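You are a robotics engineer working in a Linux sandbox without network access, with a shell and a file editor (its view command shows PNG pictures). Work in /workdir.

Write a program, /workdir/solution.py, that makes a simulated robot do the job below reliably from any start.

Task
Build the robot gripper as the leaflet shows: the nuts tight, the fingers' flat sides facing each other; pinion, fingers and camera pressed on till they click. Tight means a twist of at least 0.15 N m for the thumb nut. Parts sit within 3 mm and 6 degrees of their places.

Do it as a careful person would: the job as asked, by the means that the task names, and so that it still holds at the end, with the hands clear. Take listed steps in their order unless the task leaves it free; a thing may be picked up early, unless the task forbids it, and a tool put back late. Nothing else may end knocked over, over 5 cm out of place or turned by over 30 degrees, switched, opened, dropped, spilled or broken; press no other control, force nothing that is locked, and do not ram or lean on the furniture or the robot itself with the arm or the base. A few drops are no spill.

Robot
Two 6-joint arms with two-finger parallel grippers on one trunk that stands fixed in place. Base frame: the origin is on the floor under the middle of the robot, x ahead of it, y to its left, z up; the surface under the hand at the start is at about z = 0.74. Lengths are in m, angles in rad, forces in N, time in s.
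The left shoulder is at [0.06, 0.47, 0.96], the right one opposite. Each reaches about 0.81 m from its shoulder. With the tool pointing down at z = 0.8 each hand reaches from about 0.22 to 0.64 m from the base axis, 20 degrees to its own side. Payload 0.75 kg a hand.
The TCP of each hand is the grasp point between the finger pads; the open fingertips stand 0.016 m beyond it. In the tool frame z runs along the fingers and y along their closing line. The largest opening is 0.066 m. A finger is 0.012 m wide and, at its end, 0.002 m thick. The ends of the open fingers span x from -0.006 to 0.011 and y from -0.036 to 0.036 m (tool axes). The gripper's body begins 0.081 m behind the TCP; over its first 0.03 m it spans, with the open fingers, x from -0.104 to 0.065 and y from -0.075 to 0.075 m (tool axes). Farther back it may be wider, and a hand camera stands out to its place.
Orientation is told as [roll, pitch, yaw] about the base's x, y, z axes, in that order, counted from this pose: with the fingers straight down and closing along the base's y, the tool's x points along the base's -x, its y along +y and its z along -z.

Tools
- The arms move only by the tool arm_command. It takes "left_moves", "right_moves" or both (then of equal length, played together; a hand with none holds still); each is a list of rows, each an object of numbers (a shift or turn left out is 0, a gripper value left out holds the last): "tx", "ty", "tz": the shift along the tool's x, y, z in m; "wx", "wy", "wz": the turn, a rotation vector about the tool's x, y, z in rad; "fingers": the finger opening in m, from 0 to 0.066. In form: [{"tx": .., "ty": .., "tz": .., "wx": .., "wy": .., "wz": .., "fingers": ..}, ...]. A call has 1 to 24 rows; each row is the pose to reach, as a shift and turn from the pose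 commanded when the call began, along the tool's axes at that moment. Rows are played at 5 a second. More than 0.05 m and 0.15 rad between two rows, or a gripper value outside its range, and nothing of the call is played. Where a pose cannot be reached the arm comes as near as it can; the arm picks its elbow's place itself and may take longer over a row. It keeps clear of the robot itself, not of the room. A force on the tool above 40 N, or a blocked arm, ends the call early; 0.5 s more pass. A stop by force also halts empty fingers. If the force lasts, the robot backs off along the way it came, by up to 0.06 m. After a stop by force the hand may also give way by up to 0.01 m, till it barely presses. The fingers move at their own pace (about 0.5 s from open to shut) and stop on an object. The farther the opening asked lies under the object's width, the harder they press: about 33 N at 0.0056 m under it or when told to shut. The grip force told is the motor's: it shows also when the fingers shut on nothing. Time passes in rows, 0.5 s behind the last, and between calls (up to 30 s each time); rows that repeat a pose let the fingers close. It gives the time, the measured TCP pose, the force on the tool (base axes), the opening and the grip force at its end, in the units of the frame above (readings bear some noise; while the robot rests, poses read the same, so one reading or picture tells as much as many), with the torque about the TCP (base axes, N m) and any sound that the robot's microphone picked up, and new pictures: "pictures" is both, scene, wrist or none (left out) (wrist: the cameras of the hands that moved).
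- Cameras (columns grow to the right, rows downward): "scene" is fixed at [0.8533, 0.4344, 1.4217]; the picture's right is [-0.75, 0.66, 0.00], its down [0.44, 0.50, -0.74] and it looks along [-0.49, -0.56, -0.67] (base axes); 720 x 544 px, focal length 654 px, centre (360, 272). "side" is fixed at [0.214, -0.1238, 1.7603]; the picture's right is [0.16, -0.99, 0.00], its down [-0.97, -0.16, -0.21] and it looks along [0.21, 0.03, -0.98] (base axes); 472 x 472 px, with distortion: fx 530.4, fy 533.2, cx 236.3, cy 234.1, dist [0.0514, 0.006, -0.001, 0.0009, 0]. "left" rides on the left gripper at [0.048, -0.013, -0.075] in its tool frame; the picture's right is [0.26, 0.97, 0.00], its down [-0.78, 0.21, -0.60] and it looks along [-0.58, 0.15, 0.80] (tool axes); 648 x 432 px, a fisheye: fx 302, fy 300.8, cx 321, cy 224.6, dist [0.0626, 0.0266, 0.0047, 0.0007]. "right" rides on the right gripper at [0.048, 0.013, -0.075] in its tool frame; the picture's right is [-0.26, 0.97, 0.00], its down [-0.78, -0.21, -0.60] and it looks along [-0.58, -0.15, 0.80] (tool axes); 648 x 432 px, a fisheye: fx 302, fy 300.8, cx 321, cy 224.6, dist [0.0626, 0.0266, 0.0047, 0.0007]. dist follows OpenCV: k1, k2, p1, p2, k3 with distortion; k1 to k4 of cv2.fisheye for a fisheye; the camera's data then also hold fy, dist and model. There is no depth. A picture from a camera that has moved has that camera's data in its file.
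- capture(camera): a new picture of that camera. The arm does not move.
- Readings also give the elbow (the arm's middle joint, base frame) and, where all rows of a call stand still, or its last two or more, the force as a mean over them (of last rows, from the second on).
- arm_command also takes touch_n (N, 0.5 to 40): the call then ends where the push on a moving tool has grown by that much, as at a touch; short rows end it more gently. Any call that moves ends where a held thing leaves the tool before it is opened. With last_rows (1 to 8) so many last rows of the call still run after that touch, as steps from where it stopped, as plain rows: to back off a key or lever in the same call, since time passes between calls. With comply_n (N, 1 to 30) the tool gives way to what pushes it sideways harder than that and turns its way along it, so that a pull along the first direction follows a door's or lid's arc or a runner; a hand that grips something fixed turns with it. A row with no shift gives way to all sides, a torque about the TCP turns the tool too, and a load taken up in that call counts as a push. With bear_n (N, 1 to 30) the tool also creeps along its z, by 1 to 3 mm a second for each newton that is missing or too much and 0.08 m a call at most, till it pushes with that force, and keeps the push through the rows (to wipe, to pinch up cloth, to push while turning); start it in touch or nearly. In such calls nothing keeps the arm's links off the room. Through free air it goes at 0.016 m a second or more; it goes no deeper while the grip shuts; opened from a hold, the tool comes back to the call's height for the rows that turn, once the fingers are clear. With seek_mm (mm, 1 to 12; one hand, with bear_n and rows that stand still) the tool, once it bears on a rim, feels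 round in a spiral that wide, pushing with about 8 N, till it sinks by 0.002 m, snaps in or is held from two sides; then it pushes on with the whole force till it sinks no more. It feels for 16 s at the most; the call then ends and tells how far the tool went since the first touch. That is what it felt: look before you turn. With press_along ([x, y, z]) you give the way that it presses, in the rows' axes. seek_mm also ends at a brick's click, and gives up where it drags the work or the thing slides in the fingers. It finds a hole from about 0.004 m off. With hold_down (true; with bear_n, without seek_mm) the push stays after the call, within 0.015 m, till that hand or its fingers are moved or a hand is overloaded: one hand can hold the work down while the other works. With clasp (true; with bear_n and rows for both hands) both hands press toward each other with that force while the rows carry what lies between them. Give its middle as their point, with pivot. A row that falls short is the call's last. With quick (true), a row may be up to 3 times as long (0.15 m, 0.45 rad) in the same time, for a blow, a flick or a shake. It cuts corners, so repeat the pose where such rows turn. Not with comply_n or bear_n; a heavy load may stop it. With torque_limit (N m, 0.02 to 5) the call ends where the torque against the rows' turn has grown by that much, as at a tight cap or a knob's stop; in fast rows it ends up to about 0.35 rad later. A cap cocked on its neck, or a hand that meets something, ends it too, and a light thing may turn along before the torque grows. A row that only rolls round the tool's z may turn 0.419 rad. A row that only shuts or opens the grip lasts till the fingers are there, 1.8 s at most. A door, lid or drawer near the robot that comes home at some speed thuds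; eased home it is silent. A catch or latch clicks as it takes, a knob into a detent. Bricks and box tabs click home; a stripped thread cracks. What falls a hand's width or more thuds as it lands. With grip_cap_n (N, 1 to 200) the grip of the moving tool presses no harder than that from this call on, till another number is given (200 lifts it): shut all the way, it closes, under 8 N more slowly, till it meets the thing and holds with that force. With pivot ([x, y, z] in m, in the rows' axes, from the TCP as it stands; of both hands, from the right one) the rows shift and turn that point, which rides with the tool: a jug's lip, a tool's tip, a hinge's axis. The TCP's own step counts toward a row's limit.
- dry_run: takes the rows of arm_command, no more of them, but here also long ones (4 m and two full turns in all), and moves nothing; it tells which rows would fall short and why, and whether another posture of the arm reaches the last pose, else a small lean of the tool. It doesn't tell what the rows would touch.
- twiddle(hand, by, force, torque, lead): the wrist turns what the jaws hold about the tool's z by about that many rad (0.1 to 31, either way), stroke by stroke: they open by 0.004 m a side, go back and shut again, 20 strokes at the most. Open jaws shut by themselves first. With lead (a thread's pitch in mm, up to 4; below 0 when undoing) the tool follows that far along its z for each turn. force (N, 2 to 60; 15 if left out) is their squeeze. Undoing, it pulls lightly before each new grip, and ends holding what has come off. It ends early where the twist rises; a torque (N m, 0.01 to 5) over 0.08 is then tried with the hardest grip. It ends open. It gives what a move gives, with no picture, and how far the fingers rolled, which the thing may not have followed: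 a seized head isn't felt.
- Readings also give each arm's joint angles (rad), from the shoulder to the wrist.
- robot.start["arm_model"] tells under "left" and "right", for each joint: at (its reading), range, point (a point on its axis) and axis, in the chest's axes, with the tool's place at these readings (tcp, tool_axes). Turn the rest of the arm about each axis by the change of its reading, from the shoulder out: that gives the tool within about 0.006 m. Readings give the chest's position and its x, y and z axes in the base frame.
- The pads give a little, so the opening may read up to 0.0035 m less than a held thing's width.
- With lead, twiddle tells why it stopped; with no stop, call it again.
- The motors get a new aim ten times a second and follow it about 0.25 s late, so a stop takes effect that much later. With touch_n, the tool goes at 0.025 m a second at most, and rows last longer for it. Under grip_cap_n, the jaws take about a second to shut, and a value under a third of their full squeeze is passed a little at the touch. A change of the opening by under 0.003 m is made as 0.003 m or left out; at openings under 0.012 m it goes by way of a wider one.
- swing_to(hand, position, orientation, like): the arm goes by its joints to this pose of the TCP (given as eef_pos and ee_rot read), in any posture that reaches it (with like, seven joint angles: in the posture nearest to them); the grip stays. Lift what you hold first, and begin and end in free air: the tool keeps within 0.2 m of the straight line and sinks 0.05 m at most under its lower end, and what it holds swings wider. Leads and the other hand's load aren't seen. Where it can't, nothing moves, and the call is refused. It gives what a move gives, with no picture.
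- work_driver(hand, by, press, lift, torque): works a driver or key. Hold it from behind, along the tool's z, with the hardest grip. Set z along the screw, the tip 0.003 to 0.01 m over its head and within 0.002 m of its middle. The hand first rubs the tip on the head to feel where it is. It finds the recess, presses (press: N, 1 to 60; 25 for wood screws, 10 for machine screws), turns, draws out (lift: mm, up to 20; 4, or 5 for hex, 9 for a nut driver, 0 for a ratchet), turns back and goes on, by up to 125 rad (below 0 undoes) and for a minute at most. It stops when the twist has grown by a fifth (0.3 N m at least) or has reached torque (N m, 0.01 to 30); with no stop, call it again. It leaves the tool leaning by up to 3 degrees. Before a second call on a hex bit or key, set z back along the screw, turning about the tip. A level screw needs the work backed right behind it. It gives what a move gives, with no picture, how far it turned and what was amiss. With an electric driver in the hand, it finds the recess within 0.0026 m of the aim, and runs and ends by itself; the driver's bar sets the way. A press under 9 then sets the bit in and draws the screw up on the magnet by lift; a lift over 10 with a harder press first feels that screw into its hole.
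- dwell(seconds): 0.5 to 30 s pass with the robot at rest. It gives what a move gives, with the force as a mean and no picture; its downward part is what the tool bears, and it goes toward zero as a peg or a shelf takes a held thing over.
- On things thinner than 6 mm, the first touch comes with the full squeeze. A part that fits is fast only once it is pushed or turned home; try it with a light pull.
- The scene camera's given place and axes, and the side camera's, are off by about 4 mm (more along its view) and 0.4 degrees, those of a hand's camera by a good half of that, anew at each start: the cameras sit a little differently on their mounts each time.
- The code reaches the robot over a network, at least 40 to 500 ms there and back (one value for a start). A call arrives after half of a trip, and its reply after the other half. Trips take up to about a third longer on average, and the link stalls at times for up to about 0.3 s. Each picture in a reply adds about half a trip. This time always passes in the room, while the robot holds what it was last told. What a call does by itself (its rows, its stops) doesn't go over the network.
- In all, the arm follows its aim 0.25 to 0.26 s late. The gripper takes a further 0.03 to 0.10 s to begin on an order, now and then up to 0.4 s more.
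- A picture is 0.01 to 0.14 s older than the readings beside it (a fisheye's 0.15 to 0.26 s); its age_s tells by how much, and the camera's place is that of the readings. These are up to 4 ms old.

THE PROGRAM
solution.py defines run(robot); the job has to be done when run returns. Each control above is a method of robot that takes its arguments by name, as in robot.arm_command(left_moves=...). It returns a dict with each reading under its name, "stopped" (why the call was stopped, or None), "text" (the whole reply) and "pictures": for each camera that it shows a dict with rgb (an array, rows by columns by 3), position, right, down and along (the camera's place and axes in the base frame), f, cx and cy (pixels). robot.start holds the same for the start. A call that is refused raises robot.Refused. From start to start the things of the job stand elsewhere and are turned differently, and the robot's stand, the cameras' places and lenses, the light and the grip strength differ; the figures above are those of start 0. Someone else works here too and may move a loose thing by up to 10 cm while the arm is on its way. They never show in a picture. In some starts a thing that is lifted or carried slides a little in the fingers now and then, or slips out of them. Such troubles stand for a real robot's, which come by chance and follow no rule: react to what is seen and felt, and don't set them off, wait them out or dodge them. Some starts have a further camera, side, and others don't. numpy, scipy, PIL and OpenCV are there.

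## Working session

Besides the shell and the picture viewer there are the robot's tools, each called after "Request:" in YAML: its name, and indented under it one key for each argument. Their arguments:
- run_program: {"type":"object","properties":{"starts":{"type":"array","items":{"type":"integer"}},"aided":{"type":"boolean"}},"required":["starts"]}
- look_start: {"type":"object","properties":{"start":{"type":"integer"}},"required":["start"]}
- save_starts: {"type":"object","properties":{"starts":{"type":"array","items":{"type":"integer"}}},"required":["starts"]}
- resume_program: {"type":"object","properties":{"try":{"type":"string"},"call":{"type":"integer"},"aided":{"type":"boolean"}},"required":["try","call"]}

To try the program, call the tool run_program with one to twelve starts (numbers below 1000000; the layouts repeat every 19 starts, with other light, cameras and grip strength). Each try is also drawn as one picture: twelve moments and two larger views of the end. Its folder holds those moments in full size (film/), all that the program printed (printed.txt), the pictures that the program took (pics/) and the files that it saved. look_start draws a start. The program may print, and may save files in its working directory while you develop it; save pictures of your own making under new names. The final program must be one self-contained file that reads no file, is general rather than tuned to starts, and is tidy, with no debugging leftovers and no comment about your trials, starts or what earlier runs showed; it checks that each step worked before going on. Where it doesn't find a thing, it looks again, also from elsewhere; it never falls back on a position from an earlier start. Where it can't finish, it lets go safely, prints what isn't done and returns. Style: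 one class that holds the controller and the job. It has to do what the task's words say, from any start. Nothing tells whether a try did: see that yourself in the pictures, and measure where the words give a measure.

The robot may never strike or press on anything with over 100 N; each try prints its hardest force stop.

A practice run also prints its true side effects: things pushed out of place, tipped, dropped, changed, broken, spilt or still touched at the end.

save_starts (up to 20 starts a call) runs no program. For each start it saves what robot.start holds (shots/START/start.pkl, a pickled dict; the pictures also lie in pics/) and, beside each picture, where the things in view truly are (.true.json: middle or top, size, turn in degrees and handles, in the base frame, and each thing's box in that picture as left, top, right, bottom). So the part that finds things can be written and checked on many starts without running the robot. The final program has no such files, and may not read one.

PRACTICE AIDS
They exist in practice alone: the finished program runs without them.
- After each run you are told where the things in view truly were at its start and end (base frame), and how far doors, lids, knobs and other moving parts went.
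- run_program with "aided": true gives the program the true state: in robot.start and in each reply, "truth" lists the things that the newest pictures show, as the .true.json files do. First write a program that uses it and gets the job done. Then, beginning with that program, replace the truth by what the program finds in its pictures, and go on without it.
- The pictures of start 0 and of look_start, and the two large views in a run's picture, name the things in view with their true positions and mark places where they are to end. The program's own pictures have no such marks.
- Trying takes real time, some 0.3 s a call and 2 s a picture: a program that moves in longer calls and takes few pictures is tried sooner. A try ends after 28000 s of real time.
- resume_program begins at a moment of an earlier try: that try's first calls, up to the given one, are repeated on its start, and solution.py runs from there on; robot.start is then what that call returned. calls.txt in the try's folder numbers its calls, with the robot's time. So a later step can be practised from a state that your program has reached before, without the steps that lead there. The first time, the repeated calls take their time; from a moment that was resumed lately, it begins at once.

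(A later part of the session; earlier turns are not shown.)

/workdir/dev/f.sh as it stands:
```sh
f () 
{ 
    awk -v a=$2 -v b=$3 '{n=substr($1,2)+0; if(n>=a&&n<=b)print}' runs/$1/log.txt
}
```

Request:
run_program:
  starts: [84,112,78,86,69,79,103,89,76,82,83,91]

```text
start 84: the program ran to its end; ended at 1899 s after 683 calls; force stops 0; side effects: none; picture: runs/042_start84/film.png
truly, at the start (base frame, m): servo middle [0.418, 0.179, 0.776], turned -108.0 degrees; rack track middle [0.353, 0.242, 0.758], turned 87.0 degrees; rack middle [0.316, -0.068, 0.763], turned -39.0 degrees; keeper strip middle [0.506, 0.115, 0.764], turned -90.0 degrees; fingertip pad middle [0.482, -0.258, 0.761], turned 41.0 degrees; rack middle [0.508, -0.361, 0.763], turned -163.0 degrees; keeper strip middle [0.552, 0.115, 0.764], turned -90.0 degrees; fingertip pad middle [0.604, -0.445, 0.749], turned 104.0 degrees; pinion middle [0.404, 0.016, 0.758], turned -102.0 degrees; finger middle [0.433, -0.255, 0.782], turned -90.0 degrees; finger middle [0.433, -0.31, 0.782], turned -90.0 degrees; thumb nut middle [0.356, -0.192, 0.758], turned 46.0 degrees; thumb nut middle [0.532, -0.055, 0.758], turned -99.0 degrees; thumb nut middle [0.536, -0.104, 0.758], turned 51.0 degrees; thumb nut middle [0.388, -0.361, 0.758], turned 80.0 degrees; wrist camera middle [0.465, 0.301, 0.751], turned 32.0 degrees
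truly, at the end (base frame, m): servo middle [0.464, -0.109, 0.782], turned -90.0 degrees; rack track middle [0.464, -0.098, 0.8], turned 90.0 degrees; rack middle [0.469, -0.11, 0.811], turned 90.0 degrees; keeper strip middle [0.486, -0.098, 0.809], turned -90.0 degrees; fingertip pad middle [0.465, -0.127, 0.874], turned -90.0 degrees; rack middle [0.46, -0.086, 0.811], turned -90.0 degrees; keeper strip middle [0.442, -0.098, 0.809], turned 90.0 degrees; fingertip pad middle [0.464, -0.07, 0.874], turned 90.0 degrees; pinion middle [0.464, -0.098, 0.809], turned -103.0 degrees; finger middle [0.465, -0.131, 0.848], turned 90.0 degrees; finger middle [0.464, -0.066, 0.848], turned -90.0 degrees; thumb nut middle [0.486, -0.161, 0.819], turned 19.0 degrees; thumb nut middle [0.441, -0.161, 0.819], turned -71.0 degrees; thumb nut middle [0.486, -0.037, 0.819], turned 175.0 degrees; thumb nut middle [0.441, -0.037, 0.819], turned -87.0 degrees; wrist camera middle [0.415, -0.099, 0.78], turned 89.0 degrees
done 16 troubles 3 calls 683 time 1899

start 112: the program ran to its end; ended at 1929 s after 667 calls; force stops 0; side effects: none; picture: runs/042_start112/film.png
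truly, at the start (base frame, m): servo middle [0.331, -0.031, 0.776], turned 92.0 degrees; rack track middle [0.317, 0.27, 0.758], turned 81.0 degrees; rack middle [0.404, -0.261, 0.763], turned 30.0 degrees; keeper strip middle [0.506, 0.215, 0.764], turned -90.0 degrees; fingertip pad middle [0.483, -0.3, 0.761], turned 6.0 degrees; rack middle [0.364, -0.332, 0.763], turned -170.0 degrees; keeper strip middle [0.552, 0.215, 0.764], turned -90.0 degrees; fingertip pad middle [0.596, -0.023, 0.746], turned 108.0 degrees; pinion middle [0.309, 0.019, 0.758], turned -149.0 degrees; finger middle [0.433, -0.155, 0.782], turned -90.0 degrees; finger middle [0.433, -0.21, 0.782], turned -90.0 degrees; thumb nut middle [0.551, 0.046, 0.758], turned 120.0 degrees; thumb nut middle [0.49, -0.238, 0.758], turned -124.0 degrees; thumb nut middle [0.331, -0.278, 0.758], turned -71.0 degrees; thumb nut middle [0.549, -0.375, 0.75], turned 175.0 degrees; wrist camera middle [0.388, 0.193, 0.771], turned 138.0 degrees
truly, at the end (base frame, m): servo middle [0.464, -0.011, 0.782], turned -90.0 degrees; rack track middle [0.465, 0.0, 0.8], turned -90.0 degrees; rack middle [0.469, -0.01, 0.811], turned 90.0 degrees; keeper strip middle [0.487, -0.001, 0.809], turned 90.0 degrees; fingertip pad middle [0.465, 0.027, 0.874], turned -90.0 degrees; rack middle [0.46, 0.01, 0.811], turned -90.0 degrees; keeper strip middle [0.443, 0.0, 0.809], turned -90.0 degrees; fingertip pad middle [0.465, -0.027, 0.874], turned -89.0 degrees; pinion middle [0.464, 0.0, 0.809], turned -125.0 degrees; finger middle [0.465, -0.031, 0.848], turned 91.0 degrees; finger middle [0.465, 0.031, 0.848], turned -90.0 degrees; thumb nut middle [0.487, 0.062, 0.819], turned 143.0 degrees; thumb nut middle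 [0.487, -0.062, 0.819], turned -47.0 degrees; thumb nut middle [0.442, 0.062, 0.819], turned 47.0 degrees; thumb nut middle [0.442, -0.062, 0.819], turned -137.0 degrees; wrist camera middle [0.415, 0.0, 0.781], turned 90.0 degrees
done 16 troubles 2 calls 667 time 1929

start 78: the program ran to its end; ended at 1947 s after 719 calls; force stops 0; side effects: none; picture: runs/042_start78/film.png
truly, at the start (base frame, m): servo middle [0.552, -0.09, 0.776], turned -47.0 degrees; rack track middle [0.325, -0.013, 0.758], turned 81.0 degrees; rack middle [0.355, -0.255, 0.763], turned 104.0 degrees; keeper strip middle [0.506, 0.115, 0.764], turned -90.0 degrees; fingertip pad middle [0.309, -0.353, 0.761], turned -86.0 degrees; rack middle [0.585, -0.407, 0.763], turned -22.0 degrees; keeper strip middle [0.552, 0.115, 0.764], turned -90.0 degrees; fingertip pad middle [0.594, -0.362, 0.749], turned 86.0 degrees; pinion middle [0.377, 0.191, 0.758], turned 111.0 degrees; finger middle [0.433, -0.255, 0.782], turned -90.0 degrees; finger middle [0.433, -0.31, 0.782], turned -90.0 degrees; thumb nut middle [0.497, -0.229, 0.758], turned -56.0 degrees; thumb nut middle [0.45, -0.418, 0.758], turned 49.0 degrees; thumb nut middle [0.488, -0.346, 0.758], turned 152.0 degrees; thumb nut middle [0.354, -0.444, 0.758], turned -118.0 degrees; wrist camera middle [0.491, 0.229, 0.771], turned -134.0 degrees
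truly, at the end (base frame, m): servo middle [0.464, -0.11, 0.782], turned -90.0 degrees; rack track middle [0.464, -0.099, 0.8], turned -90.0 degrees; rack middle [0.469, -0.109, 0.811], turned 90.0 degrees; keeper strip middle [0.486, -0.099, 0.809], turned -90.0 degrees; fingertip pad middle [0.464, -0.126, 0.874], turned 90.0 degrees; rack middle [0.46, -0.089, 0.811], turned -89.0 degrees; keeper strip middle [0.441, -0.1, 0.809], turned -90.0 degrees; fingertip pad middle [0.464, -0.072, 0.874], turned 90.0 degrees; pinion middle [0.464, -0.099, 0.809], turned 112.0 degrees; finger middle [0.464, -0.13, 0.848], turned 90.0 degrees; finger middle [0.464, -0.068, 0.848], turned -90.0 degrees; thumb nut middle [0.486, -0.037, 0.819], turned 71.0 degrees; thumb nut middle [0.441, -0.037, 0.819], turned 2.0 degrees; thumb nut middle [0.486, -0.161, 0.819], turned 128.0 degrees; thumb nut middle [0.441, -0.161, 0.819], turned -139.0 degrees; wrist camera middle [0.415, -0.1, 0.781], turned 90.0 degrees
done 16 troubles 1 calls 719 time 1947

start 86: the program ran to its end; ended at 2277 s after 819 calls; force stops 0; side effects: none; picture: runs/042_start86/film.png
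truly, at the start (base frame, m): servo middle [0.378, 0.052, 0.776], turned 35.0 degrees; rack track middle [0.426, 0.402, 0.758], turned -102.0 degrees; rack middle [0.384, -0.179, 0.763], turned -19.0 degrees; keeper strip middle [0.556, 0.265, 0.764], turned -90.0 degrees; fingertip pad middle [0.405, -0.03, 0.761], turned -58.0 degrees; rack middle [0.398, -0.297, 0.763], turned -123.0 degrees; keeper strip middle [0.602, 0.265, 0.764], turned -90.0 degrees; fingertip pad middle [0.397, -0.062, 0.761], turned 84.0 degrees; pinion middle [0.376, 0.157, 0.758], turned -113.0 degrees; finger middle [0.483, -0.105, 0.782], turned -90.0 degrees; finger middle [0.483, -0.16, 0.782], turned -90.0 degrees; thumb nut middle [0.618, 0.012, 0.758], turned 161.0 degrees; thumb nut middle [0.426, -0.113, 0.758], turned -83.0 degrees; thumb nut middle [0.618, -0.166, 0.758], turned -13.0 degrees; thumb nut middle [0.622, -0.269, 0.758], turned 139.0 degrees; wrist camera middle [0.622, 0.142, 0.771], turned -139.0 degrees
truly, at the end (base frame, m): servo middle [0.514, 0.04, 0.782], turned -90.0 degrees; rack track middle [0.514, 0.051, 0.8], turned -90.0 degrees; rack middle [0.51, 0.062, 0.811], turned -90.0 degrees; keeper strip middle [0.537, 0.051, 0.809], turned -90.0 degrees; fingertip pad middle [0.514, 0.022, 0.874], turned -90.0 degrees; rack middle [0.519, 0.038, 0.811], turned 90.0 degrees; keeper strip middle [0.491, 0.051, 0.809], turned -90.0 degrees; fingertip pad middle [0.514, 0.078, 0.874], turned 90.0 degrees; pinion middle [0.514, 0.051, 0.809], turned -37.0 degrees; finger middle [0.514, 0.017, 0.848], turned 90.0 degrees; finger middle [0.514, 0.083, 0.848], turned -90.0 degrees; thumb nut middle [0.536, 0.113, 0.819], turned -175.0 degrees; thumb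 nut middle [0.536, -0.011, 0.819], turned 15.0 degrees; thumb nut middle [0.491, -0.011, 0.819], turned 53.0 degrees; thumb nut middle [0.491, 0.113, 0.819], turned -129.0 degrees; wrist camera middle [0.465, 0.051, 0.781], turned -90.0 degrees
done 16 troubles 2 calls 819 time 2277

start 69: the program ran to its end; ended at 2042 s after 660 calls; force stops 0; side effects: none; picture: runs/042_start69/film.png
truly, at the start (base frame, m): servo middle [0.32, 0.038, 0.776], turned -15.0 degrees; rack track middle [0.376, 0.191, 0.758], turned -49.0 degrees; rack middle [0.531, 0.018, 0.763], turned 60.0 degrees; keeper strip middle [0.506, 0.215, 0.764], turned -90.0 degrees; fingertip pad middle [0.307, -0.347, 0.761], turned 13.0 degrees; rack middle [0.298, -0.093, 0.763], turned 89.0 degrees; keeper strip middle [0.552, 0.215, 0.764], turned -90.0 degrees; fingertip pad middle [0.472, -0.111, 0.761], turned -56.0 degrees; pinion middle [0.6, 0.104, 0.748], turned 124.0 degrees; finger middle [0.433, -0.155, 0.782], turned -90.0 degrees; finger middle [0.433, -0.21, 0.782], turned -90.0 degrees; thumb nut middle [0.46, -0.337, 0.758], turned 35.0 degrees; thumb nut middle [0.548, -0.229, 0.758], turned -22.0 degrees; thumb nut middle [0.383, -0.123, 0.758], turned -115.0 degrees; thumb nut middle [0.62, -0.337, 0.748], turned 36.0 degrees; wrist camera middle [0.531, 0.322, 0.771], turned 163.0 degrees
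truly, at the end (base frame, m): servo middle [0.464, -0.011, 0.782], turned -90.0 degrees; rack track middle [0.464, 0.001, 0.8], turned 90.0 degrees; rack middle [0.46, 0.011, 0.811], turned -90.0 degrees; keeper strip middle [0.486, 0.001, 0.809], turned 90.0 degrees; fingertip pad middle [0.465, 0.028, 0.874], turned -90.0 degrees; rack middle [0.469, -0.011, 0.811], turned 90.0 degrees; keeper strip middle [0.442, 0.001, 0.809], turned -90.0 degrees; fingertip pad middle [0.464, -0.027, 0.874], turned -90.0 degrees; pinion middle [0.464, 0.0, 0.809], turned 150.0 degrees; finger middle [0.464, -0.032, 0.848], turned 90.0 degrees; finger middle [0.464, 0.032, 0.848], turned -90.0 degrees; thumb nut middle [0.442, 0.062, 0.819], turned 138.0 degrees; thumb nut middle [0.486, -0.062, 0.819], turned 106.0 degrees; thumb nut middle [0.487, 0.062, 0.819], turned -89.0 degrees; thumb nut middle [0.441, -0.062, 0.819], turned 159.0 degrees; wrist camera middle [0.414, 0.001, 0.781], turned 90.0 degrees
done 16 troubles 0 calls 660 time 2042

start 79: the program ran to its end; ended at 1845 s after 684 calls; force stops 0; side effects: none; picture: runs/042_start79/film.png
truly, at the start (base frame, m): servo middle [0.423, 0.075, 0.776], turned 177.0 degrees; rack track middle [0.33, 0.123, 0.758], turned -90.0 degrees; rack middle [0.326, -0.254, 0.763], turned 150.0 degrees; keeper strip middle [0.506, 0.165, 0.764], turned -90.0 degrees; fingertip pad middle [0.376, -0.324, 0.761], turned 41.0 degrees; rack middle [0.367, -0.158, 0.763], turned -1.0 degrees; keeper strip middle [0.552, 0.165, 0.764], turned -90.0 degrees; fingertip pad middle [0.558, -0.357, 0.761], turned -171.0 degrees; pinion middle [0.5, 0.284, 0.758], turned 6.0 degrees; finger middle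 [0.433, -0.205, 0.782], turned -90.0 degrees; finger middle [0.433, -0.26, 0.782], turned -90.0 degrees; thumb nut middle [0.314, -0.399, 0.758], turned -112.0 degrees; thumb nut middle [0.501, -0.162, 0.758], turned -11.0 degrees; thumb nut middle [0.369, -0.101, 0.758], turned -106.0 degrees; thumb nut middle [0.588, -0.21, 0.751], turned 119.0 degrees; wrist camera middle [0.461, 0.197, 0.771], turned -116.0 degrees
truly, at the end (base frame, m): servo middle [0.464, -0.062, 0.782], turned -90.0 degrees; rack track middle [0.464, -0.051, 0.8], turned -90.0 degrees; rack middle [0.46, -0.04, 0.811], turned -89.0 degrees; keeper strip middle [0.486, -0.051, 0.809], turned -90.0 degrees; fingertip pad middle [0.464, -0.079, 0.874], turned -91.0 degrees; rack middle [0.468, -0.062, 0.811], turned 90.0 degrees; keeper strip middle [0.441, -0.05, 0.809], turned -90.0 degrees; fingertip pad middle [0.464, -0.023, 0.874], turned 90.0 degrees; pinion middle [0.464, -0.051, 0.809], turned 81.0 degrees; finger middle [0.464, -0.083, 0.848], turned 89.0 degrees; finger middle [0.464, -0.019, 0.848], turned -90.0 degrees; thumb nut middle [0.441, -0.113, 0.819], turned -110.0 degrees; thumb nut middle [0.486, -0.113, 0.819], turned 0.0 degrees; thumb nut middle [0.486, 0.011, 0.819], turned -71.0 degrees; thumb nut middle [0.441, 0.011, 0.819], turned 161.0 degrees; wrist camera middle [0.414, -0.051, 0.781], turned 89.0 degrees
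done 16 troubles 0 calls 684 time 1844

start 103: the program ran to its end; ended at 1947 s after 678 calls; force stops 0; side effects: none; picture: runs/042_start103/film.png
truly, at the start (base frame, m): servo middle [0.418, 0.178, 0.776], turned -108.0 degrees; rack track middle [0.353, 0.242, 0.758], turned 87.0 degrees; rack middle [0.316, -0.068, 0.763], turned -39.0 degrees; keeper strip middle [0.506, 0.115, 0.764], turned -90.0 degrees; fingertip pad middle [0.482, -0.258, 0.761], turned 41.0 degrees; rack middle [0.508, -0.361, 0.763], turned -163.0 degrees; keeper strip middle [0.552, 0.115, 0.764], turned -90.0 degrees; fingertip pad middle [0.604, -0.446, 0.749], turned 103.0 degrees; pinion middle [0.404, 0.016, 0.758], turned -102.0 degrees; finger middle [0.433, -0.255, 0.782], turned -90.0 degrees; finger middle [0.433, -0.31, 0.782], turned -90.0 degrees; thumb nut middle [0.356, -0.192, 0.758], turned 46.0 degrees; thumb nut middle [0.532, -0.055, 0.758], turned -99.0 degrees; thumb nut middle [0.536, -0.104, 0.758], turned 51.0 degrees; thumb nut middle [0.388, -0.361, 0.758], turned 80.0 degrees; wrist camera middle [0.466, 0.301, 0.751], turned 32.0 degrees
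truly, at the end (base frame, m): servo middle [0.464, -0.109, 0.782], turned -90.0 degrees; rack track middle [0.464, -0.099, 0.8], turned 90.0 degrees; rack middle [0.469, -0.11, 0.811], turned 90.0 degrees; keeper strip middle [0.487, -0.098, 0.809], turned 90.0 degrees; fingertip pad middle [0.464, -0.127, 0.874], turned -90.0 degrees; rack middle [0.459, -0.089, 0.811], turned -90.0 degrees; keeper strip middle [0.442, -0.098, 0.809], turned -90.0 degrees; fingertip pad middle [0.464, -0.073, 0.874], turned -90.0 degrees; pinion middle [0.464, -0.098, 0.809], turned -106.0 degrees; finger middle [0.464, -0.131, 0.848], turned 90.0 degrees; finger middle [0.464, -0.068, 0.848], turned -90.0 degrees; thumb nut middle [0.487, -0.161, 0.819], turned 71.0 degrees; thumb nut middle [0.487, -0.037, 0.819], turned 10.0 degrees; thumb nut middle [0.442, -0.161, 0.819], turned 137.0 degrees; thumb nut middle [0.442, -0.037, 0.819], turned -39.0 degrees; wrist camera middle [0.415, -0.099, 0.781], turned 89.0 degrees
done 16 troubles 1 calls 678 time 1947

start 89: the program ran to its end; ended at 1978 s after 689 calls; force stops 0; side effects: none; picture: runs/042_start89/film.png
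truly, at the start (base frame, m): servo middle [0.352, -0.091, 0.776], turned 10.0 degrees; rack track middle [0.349, 0.191, 0.758], turned -47.0 degrees; rack middle [0.322, -0.188, 0.763], turned 4.0 degrees; keeper strip middle [0.506, 0.115, 0.764], turned -90.0 degrees; fingertip pad middle [0.394, -0.399, 0.761], turned 37.0 degrees; rack middle [0.401, -0.214, 0.763], turned 163.0 degrees; keeper strip middle [0.552, 0.115, 0.764], turned -90.0 degrees; fingertip pad middle [0.304, -0.313, 0.761], turned 4.0 degrees; pinion middle [0.455, 0.128, 0.758], turned 25.0 degrees; finger middle [0.433, -0.255, 0.782], turned -90.0 degrees; finger middle [0.433, -0.31, 0.782], turned -90.0 degrees; thumb nut middle [0.474, -0.374, 0.758], turned -23.0 degrees; thumb nut middle [0.528, -0.179, 0.758], turned 170.0 degrees; thumb nut middle [0.605, -0.121, 0.748], turned 73.0 degrees; thumb nut middle [0.393, -0.456, 0.758], turned -168.0 degrees; wrist camera middle [0.566, -0.076, 0.771], turned -137.0 degrees
truly, at the end (base frame, m): servo middle [0.465, -0.109, 0.782], turned -90.0 degrees; rack track middle [0.465, -0.098, 0.8], turned -90.0 degrees; rack middle [0.461, -0.086, 0.811], turned -90.0 degrees; keeper strip middle [0.443, -0.098, 0.809], turned 90.0 degrees; fingertip pad middle [0.466, -0.07, 0.874], turned -90.0 degrees; rack middle [0.47, -0.108, 0.811], turned 90.0 degrees; keeper strip middle [0.487, -0.098, 0.809], turned -90.0 degrees; fingertip pad middle [0.466, -0.124, 0.874], turned -90.0 degrees; pinion middle [0.465, -0.098, 0.809], turned 30.0 degrees; finger middle [0.466, -0.129, 0.848], turned 90.0 degrees; finger middle [0.466, -0.065, 0.848], turned -90.0 degrees; thumb nut middle [0.488, -0.16, 0.819], turned -10.0 degrees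; thumb nut middle [0.487, -0.036, 0.819], turned -93.0 degrees; thumb nut middle [0.442, -0.036, 0.819], turned 49.0 degrees; thumb nut middle [0.443, -0.16, 0.819], turned 166.0 degrees; wrist camera middle [0.416, -0.099, 0.781], turned 89.0 degrees
done 16 troubles 1 calls 689 time 1978

start 76: the program ran to its end; ended at 1861 s after 700 calls; force stops 0; side effects: none; picture: runs/042_start76/film.png
truly, at the start (base frame, m): servo middle [0.559, -0.009, 0.776], turned 127.0 degrees; rack track middle [0.348, 0.115, 0.758], turned -90.0 degrees; rack middle [0.328, -0.158, 0.763], turned 104.0 degrees; keeper strip middle [0.506, 0.115, 0.764], turned -90.0 degrees; fingertip pad middle [0.375, -0.343, 0.761], turned -147.0 degrees; rack middle [0.359, -0.423, 0.763], turned -11.0 degrees; keeper strip middle [0.552, 0.115, 0.764], turned -90.0 degrees; fingertip pad middle [0.294, -0.239, 0.761], turned -22.0 degrees; pinion middle [0.386, 0.238, 0.758], turned 90.0 degrees; finger middle [0.433, -0.255, 0.782], turned -90.0 degrees; finger middle [0.433, -0.31, 0.782], turned -90.0 degrees; thumb nut middle [0.538, -0.343, 0.758], turned -116.0 degrees; thumb nut middle [0.54, -0.073, 0.758], turned -53.0 degrees; thumb nut middle [0.478, -0.407, 0.758], turned 142.0 degrees; thumb nut middle [0.526, -0.242, 0.758], turned -81.0 degrees; wrist camera middle [0.476, 0.259, 0.771], turned 28.0 degrees
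truly, at the end (base frame, m): servo middle [0.464, -0.11, 0.782], turned -90.0 degrees; rack track middle [0.465, -0.098, 0.8], turned -90.0 degrees; rack middle [0.469, -0.108, 0.811], turned 91.0 degrees; keeper strip middle [0.487, -0.098, 0.809], turned 91.0 degrees; fingertip pad middle [0.465, -0.071, 0.874], turned 90.0 degrees; rack middle [0.46, -0.088, 0.811], turned -90.0 degrees; keeper strip middle [0.442, -0.098, 0.809], turned -90.0 degrees; fingertip pad middle [0.465, -0.125, 0.874], turned -90.0 degrees; pinion middle [0.464, -0.099, 0.809], turned 93.0 degrees; finger middle [0.465, -0.129, 0.848], turned 90.0 degrees; finger middle [0.464, -0.067, 0.848], turned -90.0 degrees; thumb nut middle [0.442, -0.037, 0.819], turned -6.0 degrees; thumb nut middle [0.487, -0.037, 0.819], turned 123.0 degrees; thumb nut middle [0.442, -0.161, 0.819], turned 170.0 degrees; thumb nut middle [0.487, -0.161, 0.819], turned -54.0 degrees; wrist camera middle [0.415, -0.099, 0.781], turned 90.0 degrees
done 16 troubles 3 calls 700 time 1861

start 82: the program ran to its end; ended at 2156 s after 724 calls; force stops 0; side effects: none; picture: runs/042_start82/film.png
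truly, at the start (base frame, m): servo middle [0.579, 0.176, 0.776], turned -25.0 degrees; rack track middle [0.413, 0.098, 0.758], turned -12.0 degrees; rack middle [0.415, -0.296, 0.763], turned 131.0 degrees; keeper strip middle [0.556, 0.065, 0.764], turned -90.0 degrees; fingertip pad middle [0.615, -0.402, 0.761], turned -179.0 degrees; rack middle [0.559, -0.379, 0.763], turned 84.0 degrees; keeper strip middle [0.602, 0.065, 0.764], turned -90.0 degrees; fingertip pad middle [0.496, -0.502, 0.761], turned 178.0 degrees; pinion middle [0.396, -0.065, 0.758], turned 19.0 degrees; finger middle [0.483, -0.305, 0.782], turned -90.0 degrees; finger middle [0.483, -0.36, 0.782], turned -90.0 degrees; thumb nut middle [0.611, -0.265, 0.758], turned 76.0 degrees; thumb nut middle [0.377, -0.357, 0.758], turned 143.0 degrees; thumb nut middle [0.432, -0.37, 0.758], turned 18.0 degrees; thumb nut middle [0.48, -0.259, 0.758], turned 56.0 degrees; wrist camera middle [0.433, -0.022, 0.771], turned 124.0 degrees
truly, at the end (base frame, m): servo middle [0.514, -0.16, 0.782], turned -90.0 degrees; rack track middle [0.514, -0.149, 0.8], turned -90.0 degrees; rack middle [0.519, -0.16, 0.811], turned 90.0 degrees; keeper strip middle [0.536, -0.15, 0.809], turned -90.0 degrees; fingertip pad middle [0.514, -0.177, 0.874], turned -90.0 degrees; rack middle [0.51, -0.138, 0.811], turned -90.0 degrees; keeper strip middle [0.492, -0.15, 0.809], turned -90.0 degrees; fingertip pad middle [0.514, -0.121, 0.874], turned 90.0 degrees; pinion middle [0.514, -0.149, 0.809], turned 19.0 degrees; finger middle [0.514, -0.181, 0.848], turned 90.0 degrees; finger middle [0.514, -0.117, 0.848], turned -90.0 degrees; thumb nut middle [0.536, -0.087, 0.819], turned 115.0 degrees; thumb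 nut middle [0.491, -0.211, 0.819], turned 120.0 degrees; thumb nut middle [0.536, -0.211, 0.819], turned -9.0 degrees; thumb nut middle [0.491, -0.087, 0.819], turned -138.0 degrees; wrist camera middle [0.465, -0.15, 0.78], turned 90.0 degrees
done 16 troubles 3 calls 724 time 2156

start 83: the program ran to its end; ended at 1612 s after 579 calls; force stops 0; side effects: none; picture: runs/042_start83/film.png
truly, at the start (base frame, m): servo middle [0.31, -0.126, 0.776], turned -43.0 degrees; rack track middle [0.298, 0.065, 0.758], turned -90.0 degrees; rack middle [0.418, -0.506, 0.757], turned 125.0 degrees; keeper strip middle [0.456, 0.065, 0.764], turned -90.0 degrees; fingertip pad middle [0.258, -0.329, 0.761], turned 156.0 degrees; rack middle [0.559, -0.446, 0.754], turned -46.0 degrees; keeper strip middle [0.502, 0.065, 0.764], turned -90.0 degrees; fingertip pad middle [0.295, -0.396, 0.761], turned -94.0 degrees; pinion middle [0.471, -0.058, 0.758], turned -67.0 degrees; finger middle [0.383, -0.305, 0.782], turned -90.0 degrees; finger middle [0.383, -0.36, 0.782], turned -90.0 degrees; thumb nut middle [0.344, -0.399, 0.758], turned -9.0 degrees; thumb nut middle [0.508, -0.191, 0.758], turned -15.0 degrees; thumb nut middle [0.475, -0.116, 0.758], turned 40.0 degrees; thumb nut middle [0.303, -0.197, 0.758], turned -84.0 degrees; wrist camera middle [0.306, 0.191, 0.771], turned 28.0 degrees
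truly, at the end (base frame, m): servo middle [0.413, -0.16, 0.782], turned -90.0 degrees; rack track middle [0.414, -0.149, 0.8], turned -90.0 degrees; rack middle [0.41, -0.138, 0.811], turned -90.0 degrees; keeper strip middle [0.436, -0.15, 0.809], turned -90.0 degrees; fingertip pad middle [0.414, -0.176, 0.874], turned 90.0 degrees; rack middle [0.419, -0.16, 0.811], turned 90.0 degrees; keeper strip middle [0.391, -0.149, 0.809], turned -90.0 degrees; fingertip pad middle [0.414, -0.122, 0.874], turned 90.0 degrees; pinion middle [0.413, -0.149, 0.809], turned -66.0 degrees; finger middle [0.414, -0.181, 0.848], turned 90.0 degrees; finger middle [0.414, -0.117, 0.848], turned -90.0 degrees; thumb nut middle [0.391, -0.211, 0.819], turned -28.0 degrees; thumb nut middle [0.436, -0.087, 0.819], turned 34.0 degrees; thumb nut middle [0.436, -0.211, 0.819], turned 65.0 degrees; thumb nut middle [0.391, -0.087, 0.819], turned -97.0 degrees; wrist camera middle [0.364, -0.15, 0.781], turned -90.0 degrees
done 16 troubles 0 calls 579 time 1612

start 91: the program ran to its end; ended at 2020 s after 749 calls; force stops 0; side effects: grip camera is still touched; picture: runs/042_start91/film.png
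truly, at the start (base frame, m): servo middle [0.313, 0.135, 0.776], turned 119.0 degrees; rack track middle [0.336, 0.289, 0.758], turned -69.0 degrees; rack middle [0.32, 0.007, 0.763], turned -126.0 degrees; keeper strip middle [0.506, 0.215, 0.764], turned -90.0 degrees; fingertip pad middle [0.291, -0.29, 0.761], turned -47.0 degrees; rack middle [0.348, -0.095, 0.763], turned -43.0 degrees; keeper strip middle [0.552, 0.215, 0.764], turned -90.0 degrees; fingertip pad middle [0.391, -0.221, 0.761], turned -2.0 degrees; pinion middle [0.476, 0.341, 0.758], turned 102.0 degrees; finger middle [0.433, -0.155, 0.782], turned -90.0 degrees; finger middle [0.433, -0.21, 0.782], turned -90.0 degrees; thumb nut middle [0.47, -0.17, 0.758], turned 102.0 degrees; thumb nut middle [0.565, -0.184, 0.758], turned -147.0 degrees; thumb nut middle [0.557, -0.079, 0.758], turned -128.0 degrees; thumb nut middle [0.426, -0.357, 0.758], turned 45.0 degrees; wrist camera middle [0.363, 0.14, 0.771], turned -56.0 degrees
truly, at the end (base frame, m): servo middle [0.466, -0.011, 0.781], turned -90.0 degrees; rack track middle [0.466, 0.0, 0.799], turned 90.0 degrees; rack middle [0.462, 0.012, 0.811], turned -89.0 degrees; keeper strip middle [0.489, 0.0, 0.809], turned 90.0 degrees; fingertip pad middle [0.466, 0.029, 0.873], turned 90.0 degrees; rack middle [0.47, -0.01, 0.811], turned 90.0 degrees; keeper strip middle [0.444, 0.0, 0.809], turned -90.0 degrees; fingertip pad middle [0.466, -0.027, 0.873], turned -90.0 degrees; pinion middle [0.466, 0.0, 0.808], turned -48.0 degrees; finger middle [0.466, -0.031, 0.847], turned 90.0 degrees; finger middle [0.466, 0.033, 0.847], turned -90.0 degrees; thumb nut middle [0.488, -0.062, 0.822], turned -140.0 degrees; thumb nut middle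 [0.443, 0.062, 0.819], turned -127.0 degrees; thumb nut middle [0.488, 0.062, 0.819], turned -43.0 degrees; thumb nut middle [0.443, -0.062, 0.819], turned 88.0 degrees; wrist camera middle [0.419, 0.002, 0.791], turned 90.0 degrees
done 15 troubles 9 calls 749 time 2020
```

```bash
cd /workdir; grep TROUBLE runs/042*/log.txt | cut -c1-200
```

```text
runs/042_start103/log.txt:[608 1743] TROUBLE the pad lies the other way round
runs/042_start112/log.txt:[99 321] TROUBLE the pinion is not where it was seen
runs/042_start112/log.txt:[598 1755] TROUBLE the pad lies the other way round
runs/042_start76/log.txt:[33 118] TROUBLE the nut is not where it was seen
runs/042_start76/log.txt:[48 162] TROUBLE the nut is not where it was seen
runs/042_start76/log.txt:[53 189] TROUBLE the nut is not where it was seen
runs/042_start78/log.txt:[615 1692] TROUBLE the pad does not go on
runs/042_start82/log.txt:[51 183] TROUBLE the servo slipped out of the fingers
runs/042_start82/log.txt:[110 363] TROUBLE the track slipped out of the fingers
runs/042_start82/log.txt:[434 1326] TROUBLE the nut is not where it was seen
runs/042_start84/log.txt:[46 168] TROUBLE the nut is not where it was seen
runs/042_start84/log.txt:[60 206] TROUBLE the nut is not where it was seen
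runs/042_start84/log.txt:[609 1701] TROUBLE the hand met something beside the pad
runs/042_start86/log.txt:[99 314] TROUBLE the rack is not where it was seen
runs/042_start86/log.txt:[466 1280] TROUBLE the hand met something beside the nut
runs/042_start89/log.txt:[187 543] TROUBLE the fingers did not close on the keeper as they should
runs/042_start91/log.txt:[169 434] TROUBLE the nut slipped out of the fingers
runs/042_start91/log.txt:[193 507] TROUBLE the nut slipped out of the fingers
runs/042_start91/log.txt:[322 862] TROUBLE the hand met something beside the nut
runs/042_start91/log.txt:[326 869] TROUBLE the hand met something beside the nut
runs/042_start91/log.txt:[330 877] TROUBLE the hand met something beside the nut
runs/042_start91/log.txt:[595 1580] TROUBLE the pad is not where it was seen
runs/042_start91/log.txt:[637 1708] TROUBLE the pad does not go on
runs/042_start91/log.txt:[669 1808] TROUBLE the pad does not go on
runs/042_start91/log.txt:[749 2020] TROUBLE the camera does not go on
```

View /workdir/runs/042_start91/film.png

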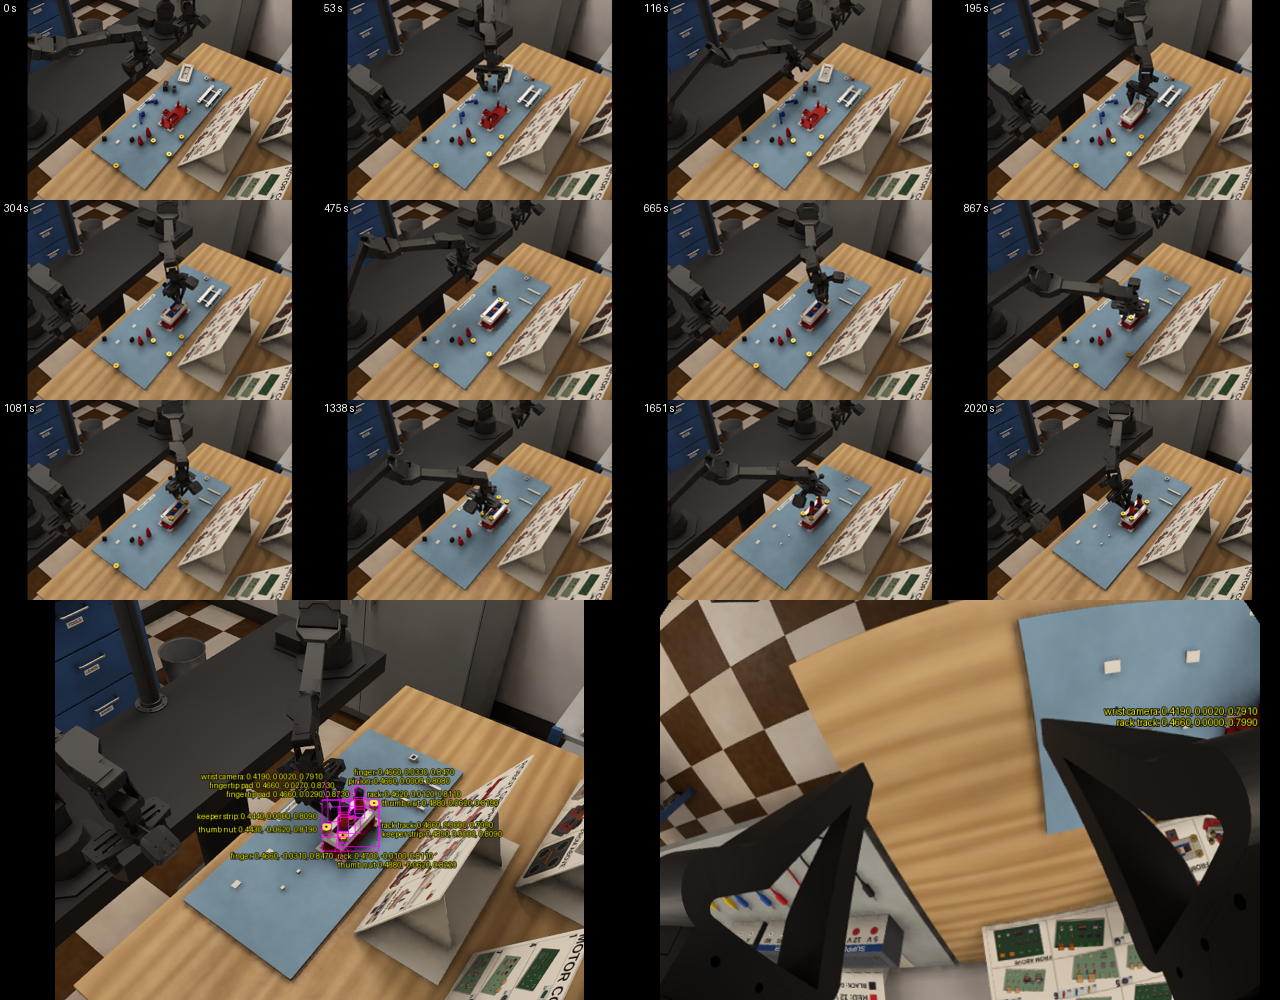

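```bash
cd /workdir; . dev/f.sh; f 042_start91 296 375 | cut -c1-220
```

```text
[298 801]   assembly sup 0.71 n 984 [ 0.4  0.9 -0.6  0.3  0.2  0. ] #125
[298 801]   slider -1 y 1 fill 0/0 sup 0.00 n 0 [0. 1. 0.] [0. 0. 0.] #126
[298 801]   slider 1 y -2 fill 571/658 sup 0.70 n 151 [ 0.1 -0.9  0. ] [-0.  -0.1 -0. ] #127
[298 801] PLACED nut sup 0.78 n 150 fill 0.80 [-0.7  0.8  1.1] [ 0.1 -0.2  0.4] #128
[298 801] DONE 7 nut cpu 89 mem 236
[298 801] ck done7 298
[300 808] inspect nut 0.98 rival 0.82 tilt 0 [   7. -171.    8.] #129
[300 808] MOVE nut right final [7, 8] elbow [np.float64(1.26), np.float64(0.66)] w 22 [ 0.  0. 10.]
[301 815] hover 0.98 [-0.8 -0.   0.2  0.1  0.2  0. ] #130
[302 816] down [-1.4 -3.5  5.6  0.2  0.1  0.3]
[304 820] down [ 0.6 -1.2  2.6  0.2  0.3  0. ]
[306 823] down [ 0.1 -0.7  1.8  0.2  0.2  0.5]
[307 824] shut right [-1.7 -0.5  1.8 -0.  -0.2  0.4] open 20.8 of 21.5 32.7
[308 826]   hold sup 0.79 n 136 in 0.84 [ 0.9 -0.1  0.1 -0.1 -0.3  0. ] #131
[308 826] ck held8 308
[309 830]   hold sup 0.75 n 136 in 0.76 [-0.2 -0.   0.1 -0.1  0.5  0. ] #132
[309 830]   assembly sup 0.67 n 723 [ 0.2 -1.2 -0.  -0.1  0.2  0.1] #133
[310 832]   hold sup 0.73 n 136 in 0.78 [-0.1 -0.   0.1 -0.1  0.3  0. ] #134
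[310 832]   assembly sup 0.65 n 651 [ 0.4 -1.4 -0.4 -0.1  0.2  0. ] #135
[310 832] TRY nut 1 [ 1.4 -3.9] aim [0. 0.] z -0.2 [-0.6 -0.1 -0.2] enc 836.9 Fz 3.8 bias [-1.1  3.   5.5] 
[311 835]   hold sup 0.72 n 136 in 0.77 [-0.1  0.   0.1 -0.  -0.1  0. ] #136
[311 835]   assembly sup 0.65 n 655 [ 0.6 -1.3 -0.9 -0.1  0.2 -0. ] #137
[311 835] TRY nut 2 [ 2.2 -0.9] aim [0. 0.] z -0.2 [ 0.4 -0.4 -0.2] enc 836.4 Fz 8.8 bias [-2.3  3.5  5.5] 
[312 838]   hold sup 0.73 n 136 in 0.79 [0.3 0.  0.1 0.  0.5 0. ] #138
[312 838]   assembly sup 0.63 n 657 [ 1.1 -1.4  0.2 -0.1  1.2  0. ] #139
[312 838] TRY nut 3 [-0.6 -0.2] aim [0. 0.] z -1.1 [-0.4 -0.7 -0.3] enc 836.0 Fz 13.3 bias [-2.   3.7  5.5] 
[313 842]   hold sup 0.72 n 135 in 0.80 [-0.4  0.   0.4 -0.2  2.2  0. ] #140
[313 842]   assembly sup 0.64 n 645 [ 3.  -1.   0.8  0.1  1.2  0.2] #141
[313 842] STARTED [-0.4  0.2  5.3] 11 
[317 853]   assembly sup 0.72 n 1522 [ 1.1 -0.8 -0.9  0.1 -0.1 -0.2] #142
[317 853] PLACED nut sup 0.79 n 150 fill 0.86 [-0.1 -0.2  0.2] [-0.   0.4 -0. ] #143
[318 855] down [ 7.  -0.3  4.6  0.1  0.2  0.5]
[320 858] down [ 4.2 -0.3  2.8 -0.5  0.3  0.2]
[322 862] down [ 3.9  1.5  4.3 -0.7  0.2  0.3]
[322 862] TROUBLE the hand met something beside the nut
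[325 867]   assembly sup 0.71 n 1552 [ 1.2 -0.6 -0.7  0.1 -0.1 -0.2] #144
[325 867] PLACED nut sup 0.78 n 150 fill 0.86 [-0.2 -0.1  0. ] [ 0.1  0.5 -0.1] #145
[326 869] down [ 8.4  1.9  6.9 -0.6  0.3  0.5]
[326 869] TROUBLE the hand met something beside the nut
[329 875]   assembly sup 0.70 n 1474 [ 0.9 -0.8 -0.6  0.1 -0.  -0.1] #146
[329 875] PLACED nut sup 0.77 n 150 fill 0.86 [-0.1 -0.3  0.2] [-0.   0.   0.2] #147
[330 877] down [ 7.5  1.6  6.6 -0.4  0.5  0.4]
[330 877] TROUBLE the hand met something beside the nut
[333 882]   assembly sup 0.70 n 1517 [ 1.  -1.2 -2.2 -0.  -0.1 -0.1] #148
[333 882] PLACED nut sup 0.75 n 150 fill 0.87 [-0.1 -0.1  0.1] [ 0.2  0.2 -0.1] #149
[334 884] down [ 7.4  0.5  4.9 -0.2  0.2  0.4]
[336 888] down [ 5.   1.3  4.  -0.7  0.2  0.6]
[338 891] down [ 2.1 -1.2  1.2 -0.2  0.3  0.4]
[340 897]   turned  twist 0.06 [ -1  26 -24   3  23   8] [-6.  -3.5  6.3] [0.01, -0.04, 0.09]
[340 897] STROKE right tilt 20 20.0 of 20 turns 0.64 False 19.4
[345 910]   turned  twist 0.00 [ -7  15 -17  -1  18   3] [-9.  -9.2  2. ] [0.16, -0.23, 0.13]
[345 910] STROKE right tilt 20 20.0 of 20 turns 1.06 False 19.3
[350 925]   turned  twist 0.01 [ -7  18 -27   0  26   4] [-9.9 -9.4  1.9] [0.14, -0.24, 0.13]
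[350 925] STROKE right tilt 20 20.0 of 20 turns 1.47 False 19.3
[355 941]   turned  twist -0.01 [ -6  27 -41  -2  37   2] [-6.9 -7.   4. ] [0.12, -0.05, 0.11]
[355 941] STROKE right tilt 20 20.0 of 20 turns 1.88 False 19.3
[360 954]   turned  twist 0.01 [ -8  15 -17   0  18   4] [ -9.5 -10.1   2.7] [0.18, -0.21, 0.16]
[360 954] STROKE right tilt 20 20.0 of 20 turns 2.30 False 19.2
[365 970]   turned  twist 0.08 [ -6  21 -27  -2  25  11] [ -9.9 -10.6   2.5] [0.11, -0.16, 0.11]
[365 970] STROKE right tilt 20 20.0 of 20 turns 2.71 False 19.4
[371 985] anchor right True [ 0  1 -1  0  1  0]
[371 985]   turned stopped in row 18 (right hand): the torque grew by the amoun twist -0.02 [ 0  1 -1  0  1  0] [2.8 3.8 3.9] [-0.09, 0.15, -0.06]
[372 986]   creep 85 twist 0.09 q5 1.194 [ -8  15 -15  -5   6  11] [0.23, 0.13, 0.1] 19.0 
[373 988]   creep 87 twist 0.08 q5 1.242 [-10  15 -16  -5   6  10] [0.25, 0.06, 0.2] 19.0 
[374 989]   creep 89 twist 0.23 q5 1.277 [ -9  17 -18  -9   9  24] [0.32, 0.06, 0.21] 19.0 
[375 990]   creep 91 twist 0.31 q5 1.317 [-10  14 -13 -12   2  31] [0.33, 0.15, 0.31] 19.0 
[375 990] STROKE right tilt 19 18.2 of 20 turns 3.09 True 19.0
```

```bash
cd /workdir; cat src/j_nut.py src/k_job.py
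```

```text
from i_fit import *


class Nuts(Fitter):

    # ------------------------------------------------------------ the thumb nuts

    def can_turn_at(self, arm, tool, things):
        q = backward(arm.shoulder, tool)
        return np.isfinite(strain(arm, q)) and q[2] > 0.55 and self.clearance(arm, tool, NUT_OPENING, things, False) > MM

    def arc(self, tool, centre, steps):
        """Tool poses on a clockwise turn about an upright axis."""
        return [nudged(tool, np.r_[0, 0, 0, -UP * STROKE_STEP * k], centre) for k in range(steps + 1)]

    def free_steps(self, arm, tools, things):
        """How many steps a hand that holds a nut can make through some poses; -1 if it cannot even begin."""
        return next((k for k, tool in enumerate(tools) if not self.can_turn_at(arm, tool, things)), len(tools)) - 1

    def start_nut(self, arm, job):
        """Set a nut on its stud and turn it in a little; once the thread may have taken, it is not lifted again."""
        step, things, options = job.step, self.obstacles(), []
        for place in [job.place, *step.place @ job.kind.alike]:
            on_stud = self.base @ shift(UP * step.depth) @ place
            tool = on_stud @ inverse(arm.load.hold)
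            steps = self.free_steps(arm, self.arc(tool, on_stud[:3, 3], 16), things)
            high = strain(arm, backward(arm.shoulder, shift(UP * 0.015) @ tool))
            options.append((STROKE_STEP * steps - 3 * high if steps >= 0 else -np.inf, max(steps, 0), place))
        _, steps, job.place = max(options, key=lambda option: option[0])
        job.goal = job.place
        off = self.approach(arm, job)
        job.caught = off[2] < step.depth + 0.0015 and np.hypot(*off[:2]) < 2 * MM
        while job.landings < 16:
            if not job.caught:
                off = self.land(arm, job, (0, 0), step.depth + 0.007, step.depth - 0.005)
            job.caught = np.hypot(*off[:2]) < 2.2 * MM
            if job.caught:
                start = shift(-job.base[:3, :3] @ (off[:3] - UP * (step.depth - 0.003))) @ arm.tool
                path = backward(arm.shoulder, np.array(self.arc(start, (start @ arm.load.hold)[:3, 3], steps)))
                self.follow(arm, path, rest=1, pictures='wrist')
                off = self.observe(arm, job)
                self.note('started', job, off, steps)
                job.caught = np.hypot(*off[:2]) < (2.2 if off[2] < step.depth - 0.5 * MM else 1.5) * MM
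                if job.caught:
                    step.turned = STROKE_STEP * steps
                    self.relax(arm)
                    return self.leave(arm, job)
                self.follow(arm, path[::-1])
        raise Trouble('the nut does not take on its stud')

    def best_stroke(self, centre, things):
        """The arm, its first tool pose and the number of steps for the longest turn of a nut whose middle is at a point."""
        options = []
        for arm, tilt in itertools.product(self.arms, (0, 0.2, -0.2, 0.35, -0.35, 0.5, -0.5, 0.65, -0.65, 0.8, -0.8)):
            if any(option[0] > 4.5 * (1 - 0.5 * abs(tilt)) for option in options):
                continue
            turns = [rot_z(-a) @ DOWN @ rot_y(tilt) for a in np.arange(0, 2 * np.pi, STROKE_STEP)]
            tools = [pose(R, centre - R @ PADS) for R in turns]
            free = [self.can_turn_at(arm, tool, things) for tool in tools]
            for i, tool in enumerate(tools):
                if free[i] and not free[i - 1]:
                    steps = min((free[i:] + free[:i]).index(False) - 1, 40)
                    options.append((min(STROKE_STEP * steps, 4.5) * (1 - 0.5 * abs(tilt)) - 0.1 * arm.parked, arm, tool, steps))
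        if not options or max(option[0] for option in options) < 0.3:
            raise Trouble('no hand can turn the nut')
        return max(options, key=lambda option: option[0])[1:]

    def twist_felt(self, arm):
        """The clockwise twist that the hand puts on what it holds, by how far its last joint trails the command."""
        return STIFFNESS[5] * (self.lag(arm)[5] - FRICTION[5]) / -arm.tool[2, 2]

    def tighten(self, step):
        """Turn a nut that has taken on its stud down, stroke by stroke, till it holds a firm twist."""
        nut, seat = step.part, self.base @ step.place @ shift(UP * NUT_GRIP)
        arm, first, steps = self.best_stroke(seat[:3, 3], self.obstacles(nut))
        first = inverse(seat) @ first
        view = self.look_from(arm, self.base @ step.place @ shift(UP * 0.03) @ first @ shift((0, 0, -0.015)), fingers=NUT_OPENING)
        base, poses, most = self.sight_assembly(view, self.base), [], step.turned + 12 * 2 * np.pi
        if not self.sight_part(view, base, nut)[0]:
            self.confirm(step, [])
            self.travel(self.use(arm), view.tool, fingers=NUT_OPENING)
        self.keep_up_with(base)
        base = shift(move(base, step.place[:3, 3]) - move(self.base, step.place[:3, 3])) @ self.base
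        while step.turned < most:
            seat = base @ shift(nut.place[:3, 3] + UP * NUT_GRIP)
            if poses:
                back = [M for M in poses[::-1] if angle_of(M @ inverse(poses[0])) > STROKE_STEP / 2]
                self.follow(arm, backward(arm.shoulder, np.array(back + [seat @ first] * 2)))
            elif not self.come_down(arm, seat @ first):
                raise Trouble('the hand met something beside the nut')
            self.work_fingers(arm, 0)
            if not NUT_HELD[0] < arm.opening < NUT_HELD[1]:
                raise Trouble('the fingers did not close on the nut as they should')
            poses = self.arc(seat @ first, seat[:3, 3], steps)
            done, tight = self.stroke(arm, poses, step.turned / (2 * np.pi))
            step.turned += STROKE_STEP * done
            self.set_place(nut, UP * max(0, NUT_RUN - 0.9 * PITCH * step.turned / (2 * np.pi)))
            self.note('stroke', step, arm, done, len(poses), tight)
            self.relax(arm)
            self.work_fingers(arm, NUT_OPENING)
            if tight:
                self.glide(arm, arm.tool @ shift((0, 0, -0.035)), rest=1, pictures='wrist')
                return self.check_nut(step, self.hand_view(arm))
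            poses = poses[:round(done) + 1]
        raise Trouble('the nut does not get tight')

    def check_nut(self, step, view):
        """A nut that takes a firm twist is tight only if it has come down on the keeper."""
        known = step.part.place[2, 3] - step.part.goal[2, 3]
        self.set_place(step.part, np.zeros(3))
        if not self.check_part(step.part, [view]) and (known > 2 * MM or step.doubts < 2):
            step.doubts += 1
            self.set_place(step.part, UP * max(known, 2 * MM))
            raise Trouble('the nut has not come down')

    def stroke(self, arm, poses, turns):
        """Turn a gripped nut, which has had so many turns, through some tool poses; gives the steps made and whether it is tight.

        Where the twist rises the hand creeps on and feels it; near the thread's end some of the way is kept for that."""
        path = backward(arm.shoulder, shift(-UP * 0.003) @ np.array(poses))
        path = np.array([np.interp(np.arange(5 * len(path) - 4) / 5, np.arange(len(path)), angles) for angles in path.T]).T
        near_end = (turns + len(poses) * STROKE_STEP / (2 * np.pi)) * PITCH > NUT_RUN - 0.8 * MM and len(poses) > 6
        needed = max(0.15, TIGHT - 0.05 * max(0, turns - NUT_RUN / PITCH - 0.5))
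        done, end = 0, len(path) - 1 - 15 * near_end
        while done + 5 <= end:
            stopped = self.send(arm, self.aims_along(arm, path[done + 5:end + 1:5], rest=1), torque_limit=0.16)
            done = max(done, int(np.argmin(np.abs(path - arm.q) @ (1, 1, 1, 1, 1, 5)))) if stopped else end - (end - done) % 5
            self.note('turned', arm, stopped, self.twist_felt(arm))
            if arm.opening < NUT_HELD[0]:
                raise Trouble('the nut slipped out of the fingers')
            if stopped or near_end and self.twist_felt(arm) > 0.11:
                for done in range(done + 2, min(done + 17, len(path)), 2):
                    self.follow(arm, path[done - 1:done + 1], rest=1)
                    self.note('creep', arm, done, self.twist_felt(arm))
                    if self.twist_felt(arm) > needed:
                        return done / 5, True
        return done / 5, False
from j_nut import *


class Job(Nuts):

    # ------------------------------------------------------------ the job

    def recover(self):
        """Get the hands clear and empty after a step went wrong."""
        for arm in self.arms:
            job = arm.load and arm.load.job
            if job and (job.caught or self.has_clicked(job)):
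                self.leave(arm, job)
            elif arm.load and np.linalg.norm((arm.tool @ arm.load.hold - arm.load.part.pose)[:3, 3]) < 0.008:
                self.let_go(arm, 0.004)
            elif arm.load:
                arm.load.job = None
                self.glide(arm, self.raised(arm, arm.tool, 0.035))
                self.stow(arm)
            elif not arm.parked:
                self.work_fingers(arm, min(WIDEST, arm.opening + 0.012))
                self.glide(arm, self.raised(arm, arm.tool @ shift((0, 0, -0.025)), 0.01))

    def persist(self, action, *arguments):
        """Try something till it works, with the hands cleared after each failure."""
        for attempt in range(10):
            try:
                if attempt:
                    self.recover()
                action(*arguments)
                return True
            except (Trouble, self.robot.Refused, ValueError, IndexError, StopIteration, cv2.error) as trouble:
                self.note('trouble', trouble)
                self.trouble = trouble
        return False

    def take_step(self, step):
        if not step.part:
            self.bring_forward()
            self.fit_part(step)
        if step.name == 'nut':
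            self.tighten(step)
        for slider in (-1, 1):
            self.align_slider(slider, WORKING_PLAY)
        step.done = True

    def review(self):
        """Look once more at the parts that could still have come off or slid, and put them right."""
        for step in self.steps:
            if step.name in ('pad', 'finger') and step.done:
                self.confirm(step, [])
                self.align_slider(step.slider, FINAL_PLAY)

    def build(self):
        while not all(step.done for step in self.steps):
            step = next(step for step in self.steps if not step.done)
            if not self.persist(self.take_step, step):
                return False
            self.note('done', step)
            if all(step.done for step in self.steps) and not self.persist(self.review):
                return False
        return True

    def withdraw(self):
        for arm in self.arms:
            if not arm.parked or arm.load:
                self.park(arm)

    def run(self):
        built = self.persist(self.calibrate) and self.persist(self.survey)
        self.note('ready')
        self.finish(built and self.build())

    def finish(self, built):
        if not built:
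            left = ', '.join(step.name for step in self.steps if not step.done) or 'the last check'
            print(f'Not done: {left} ({self.trouble}).')
            self.persist(self.recover)
        self.persist(self.withdraw)
```

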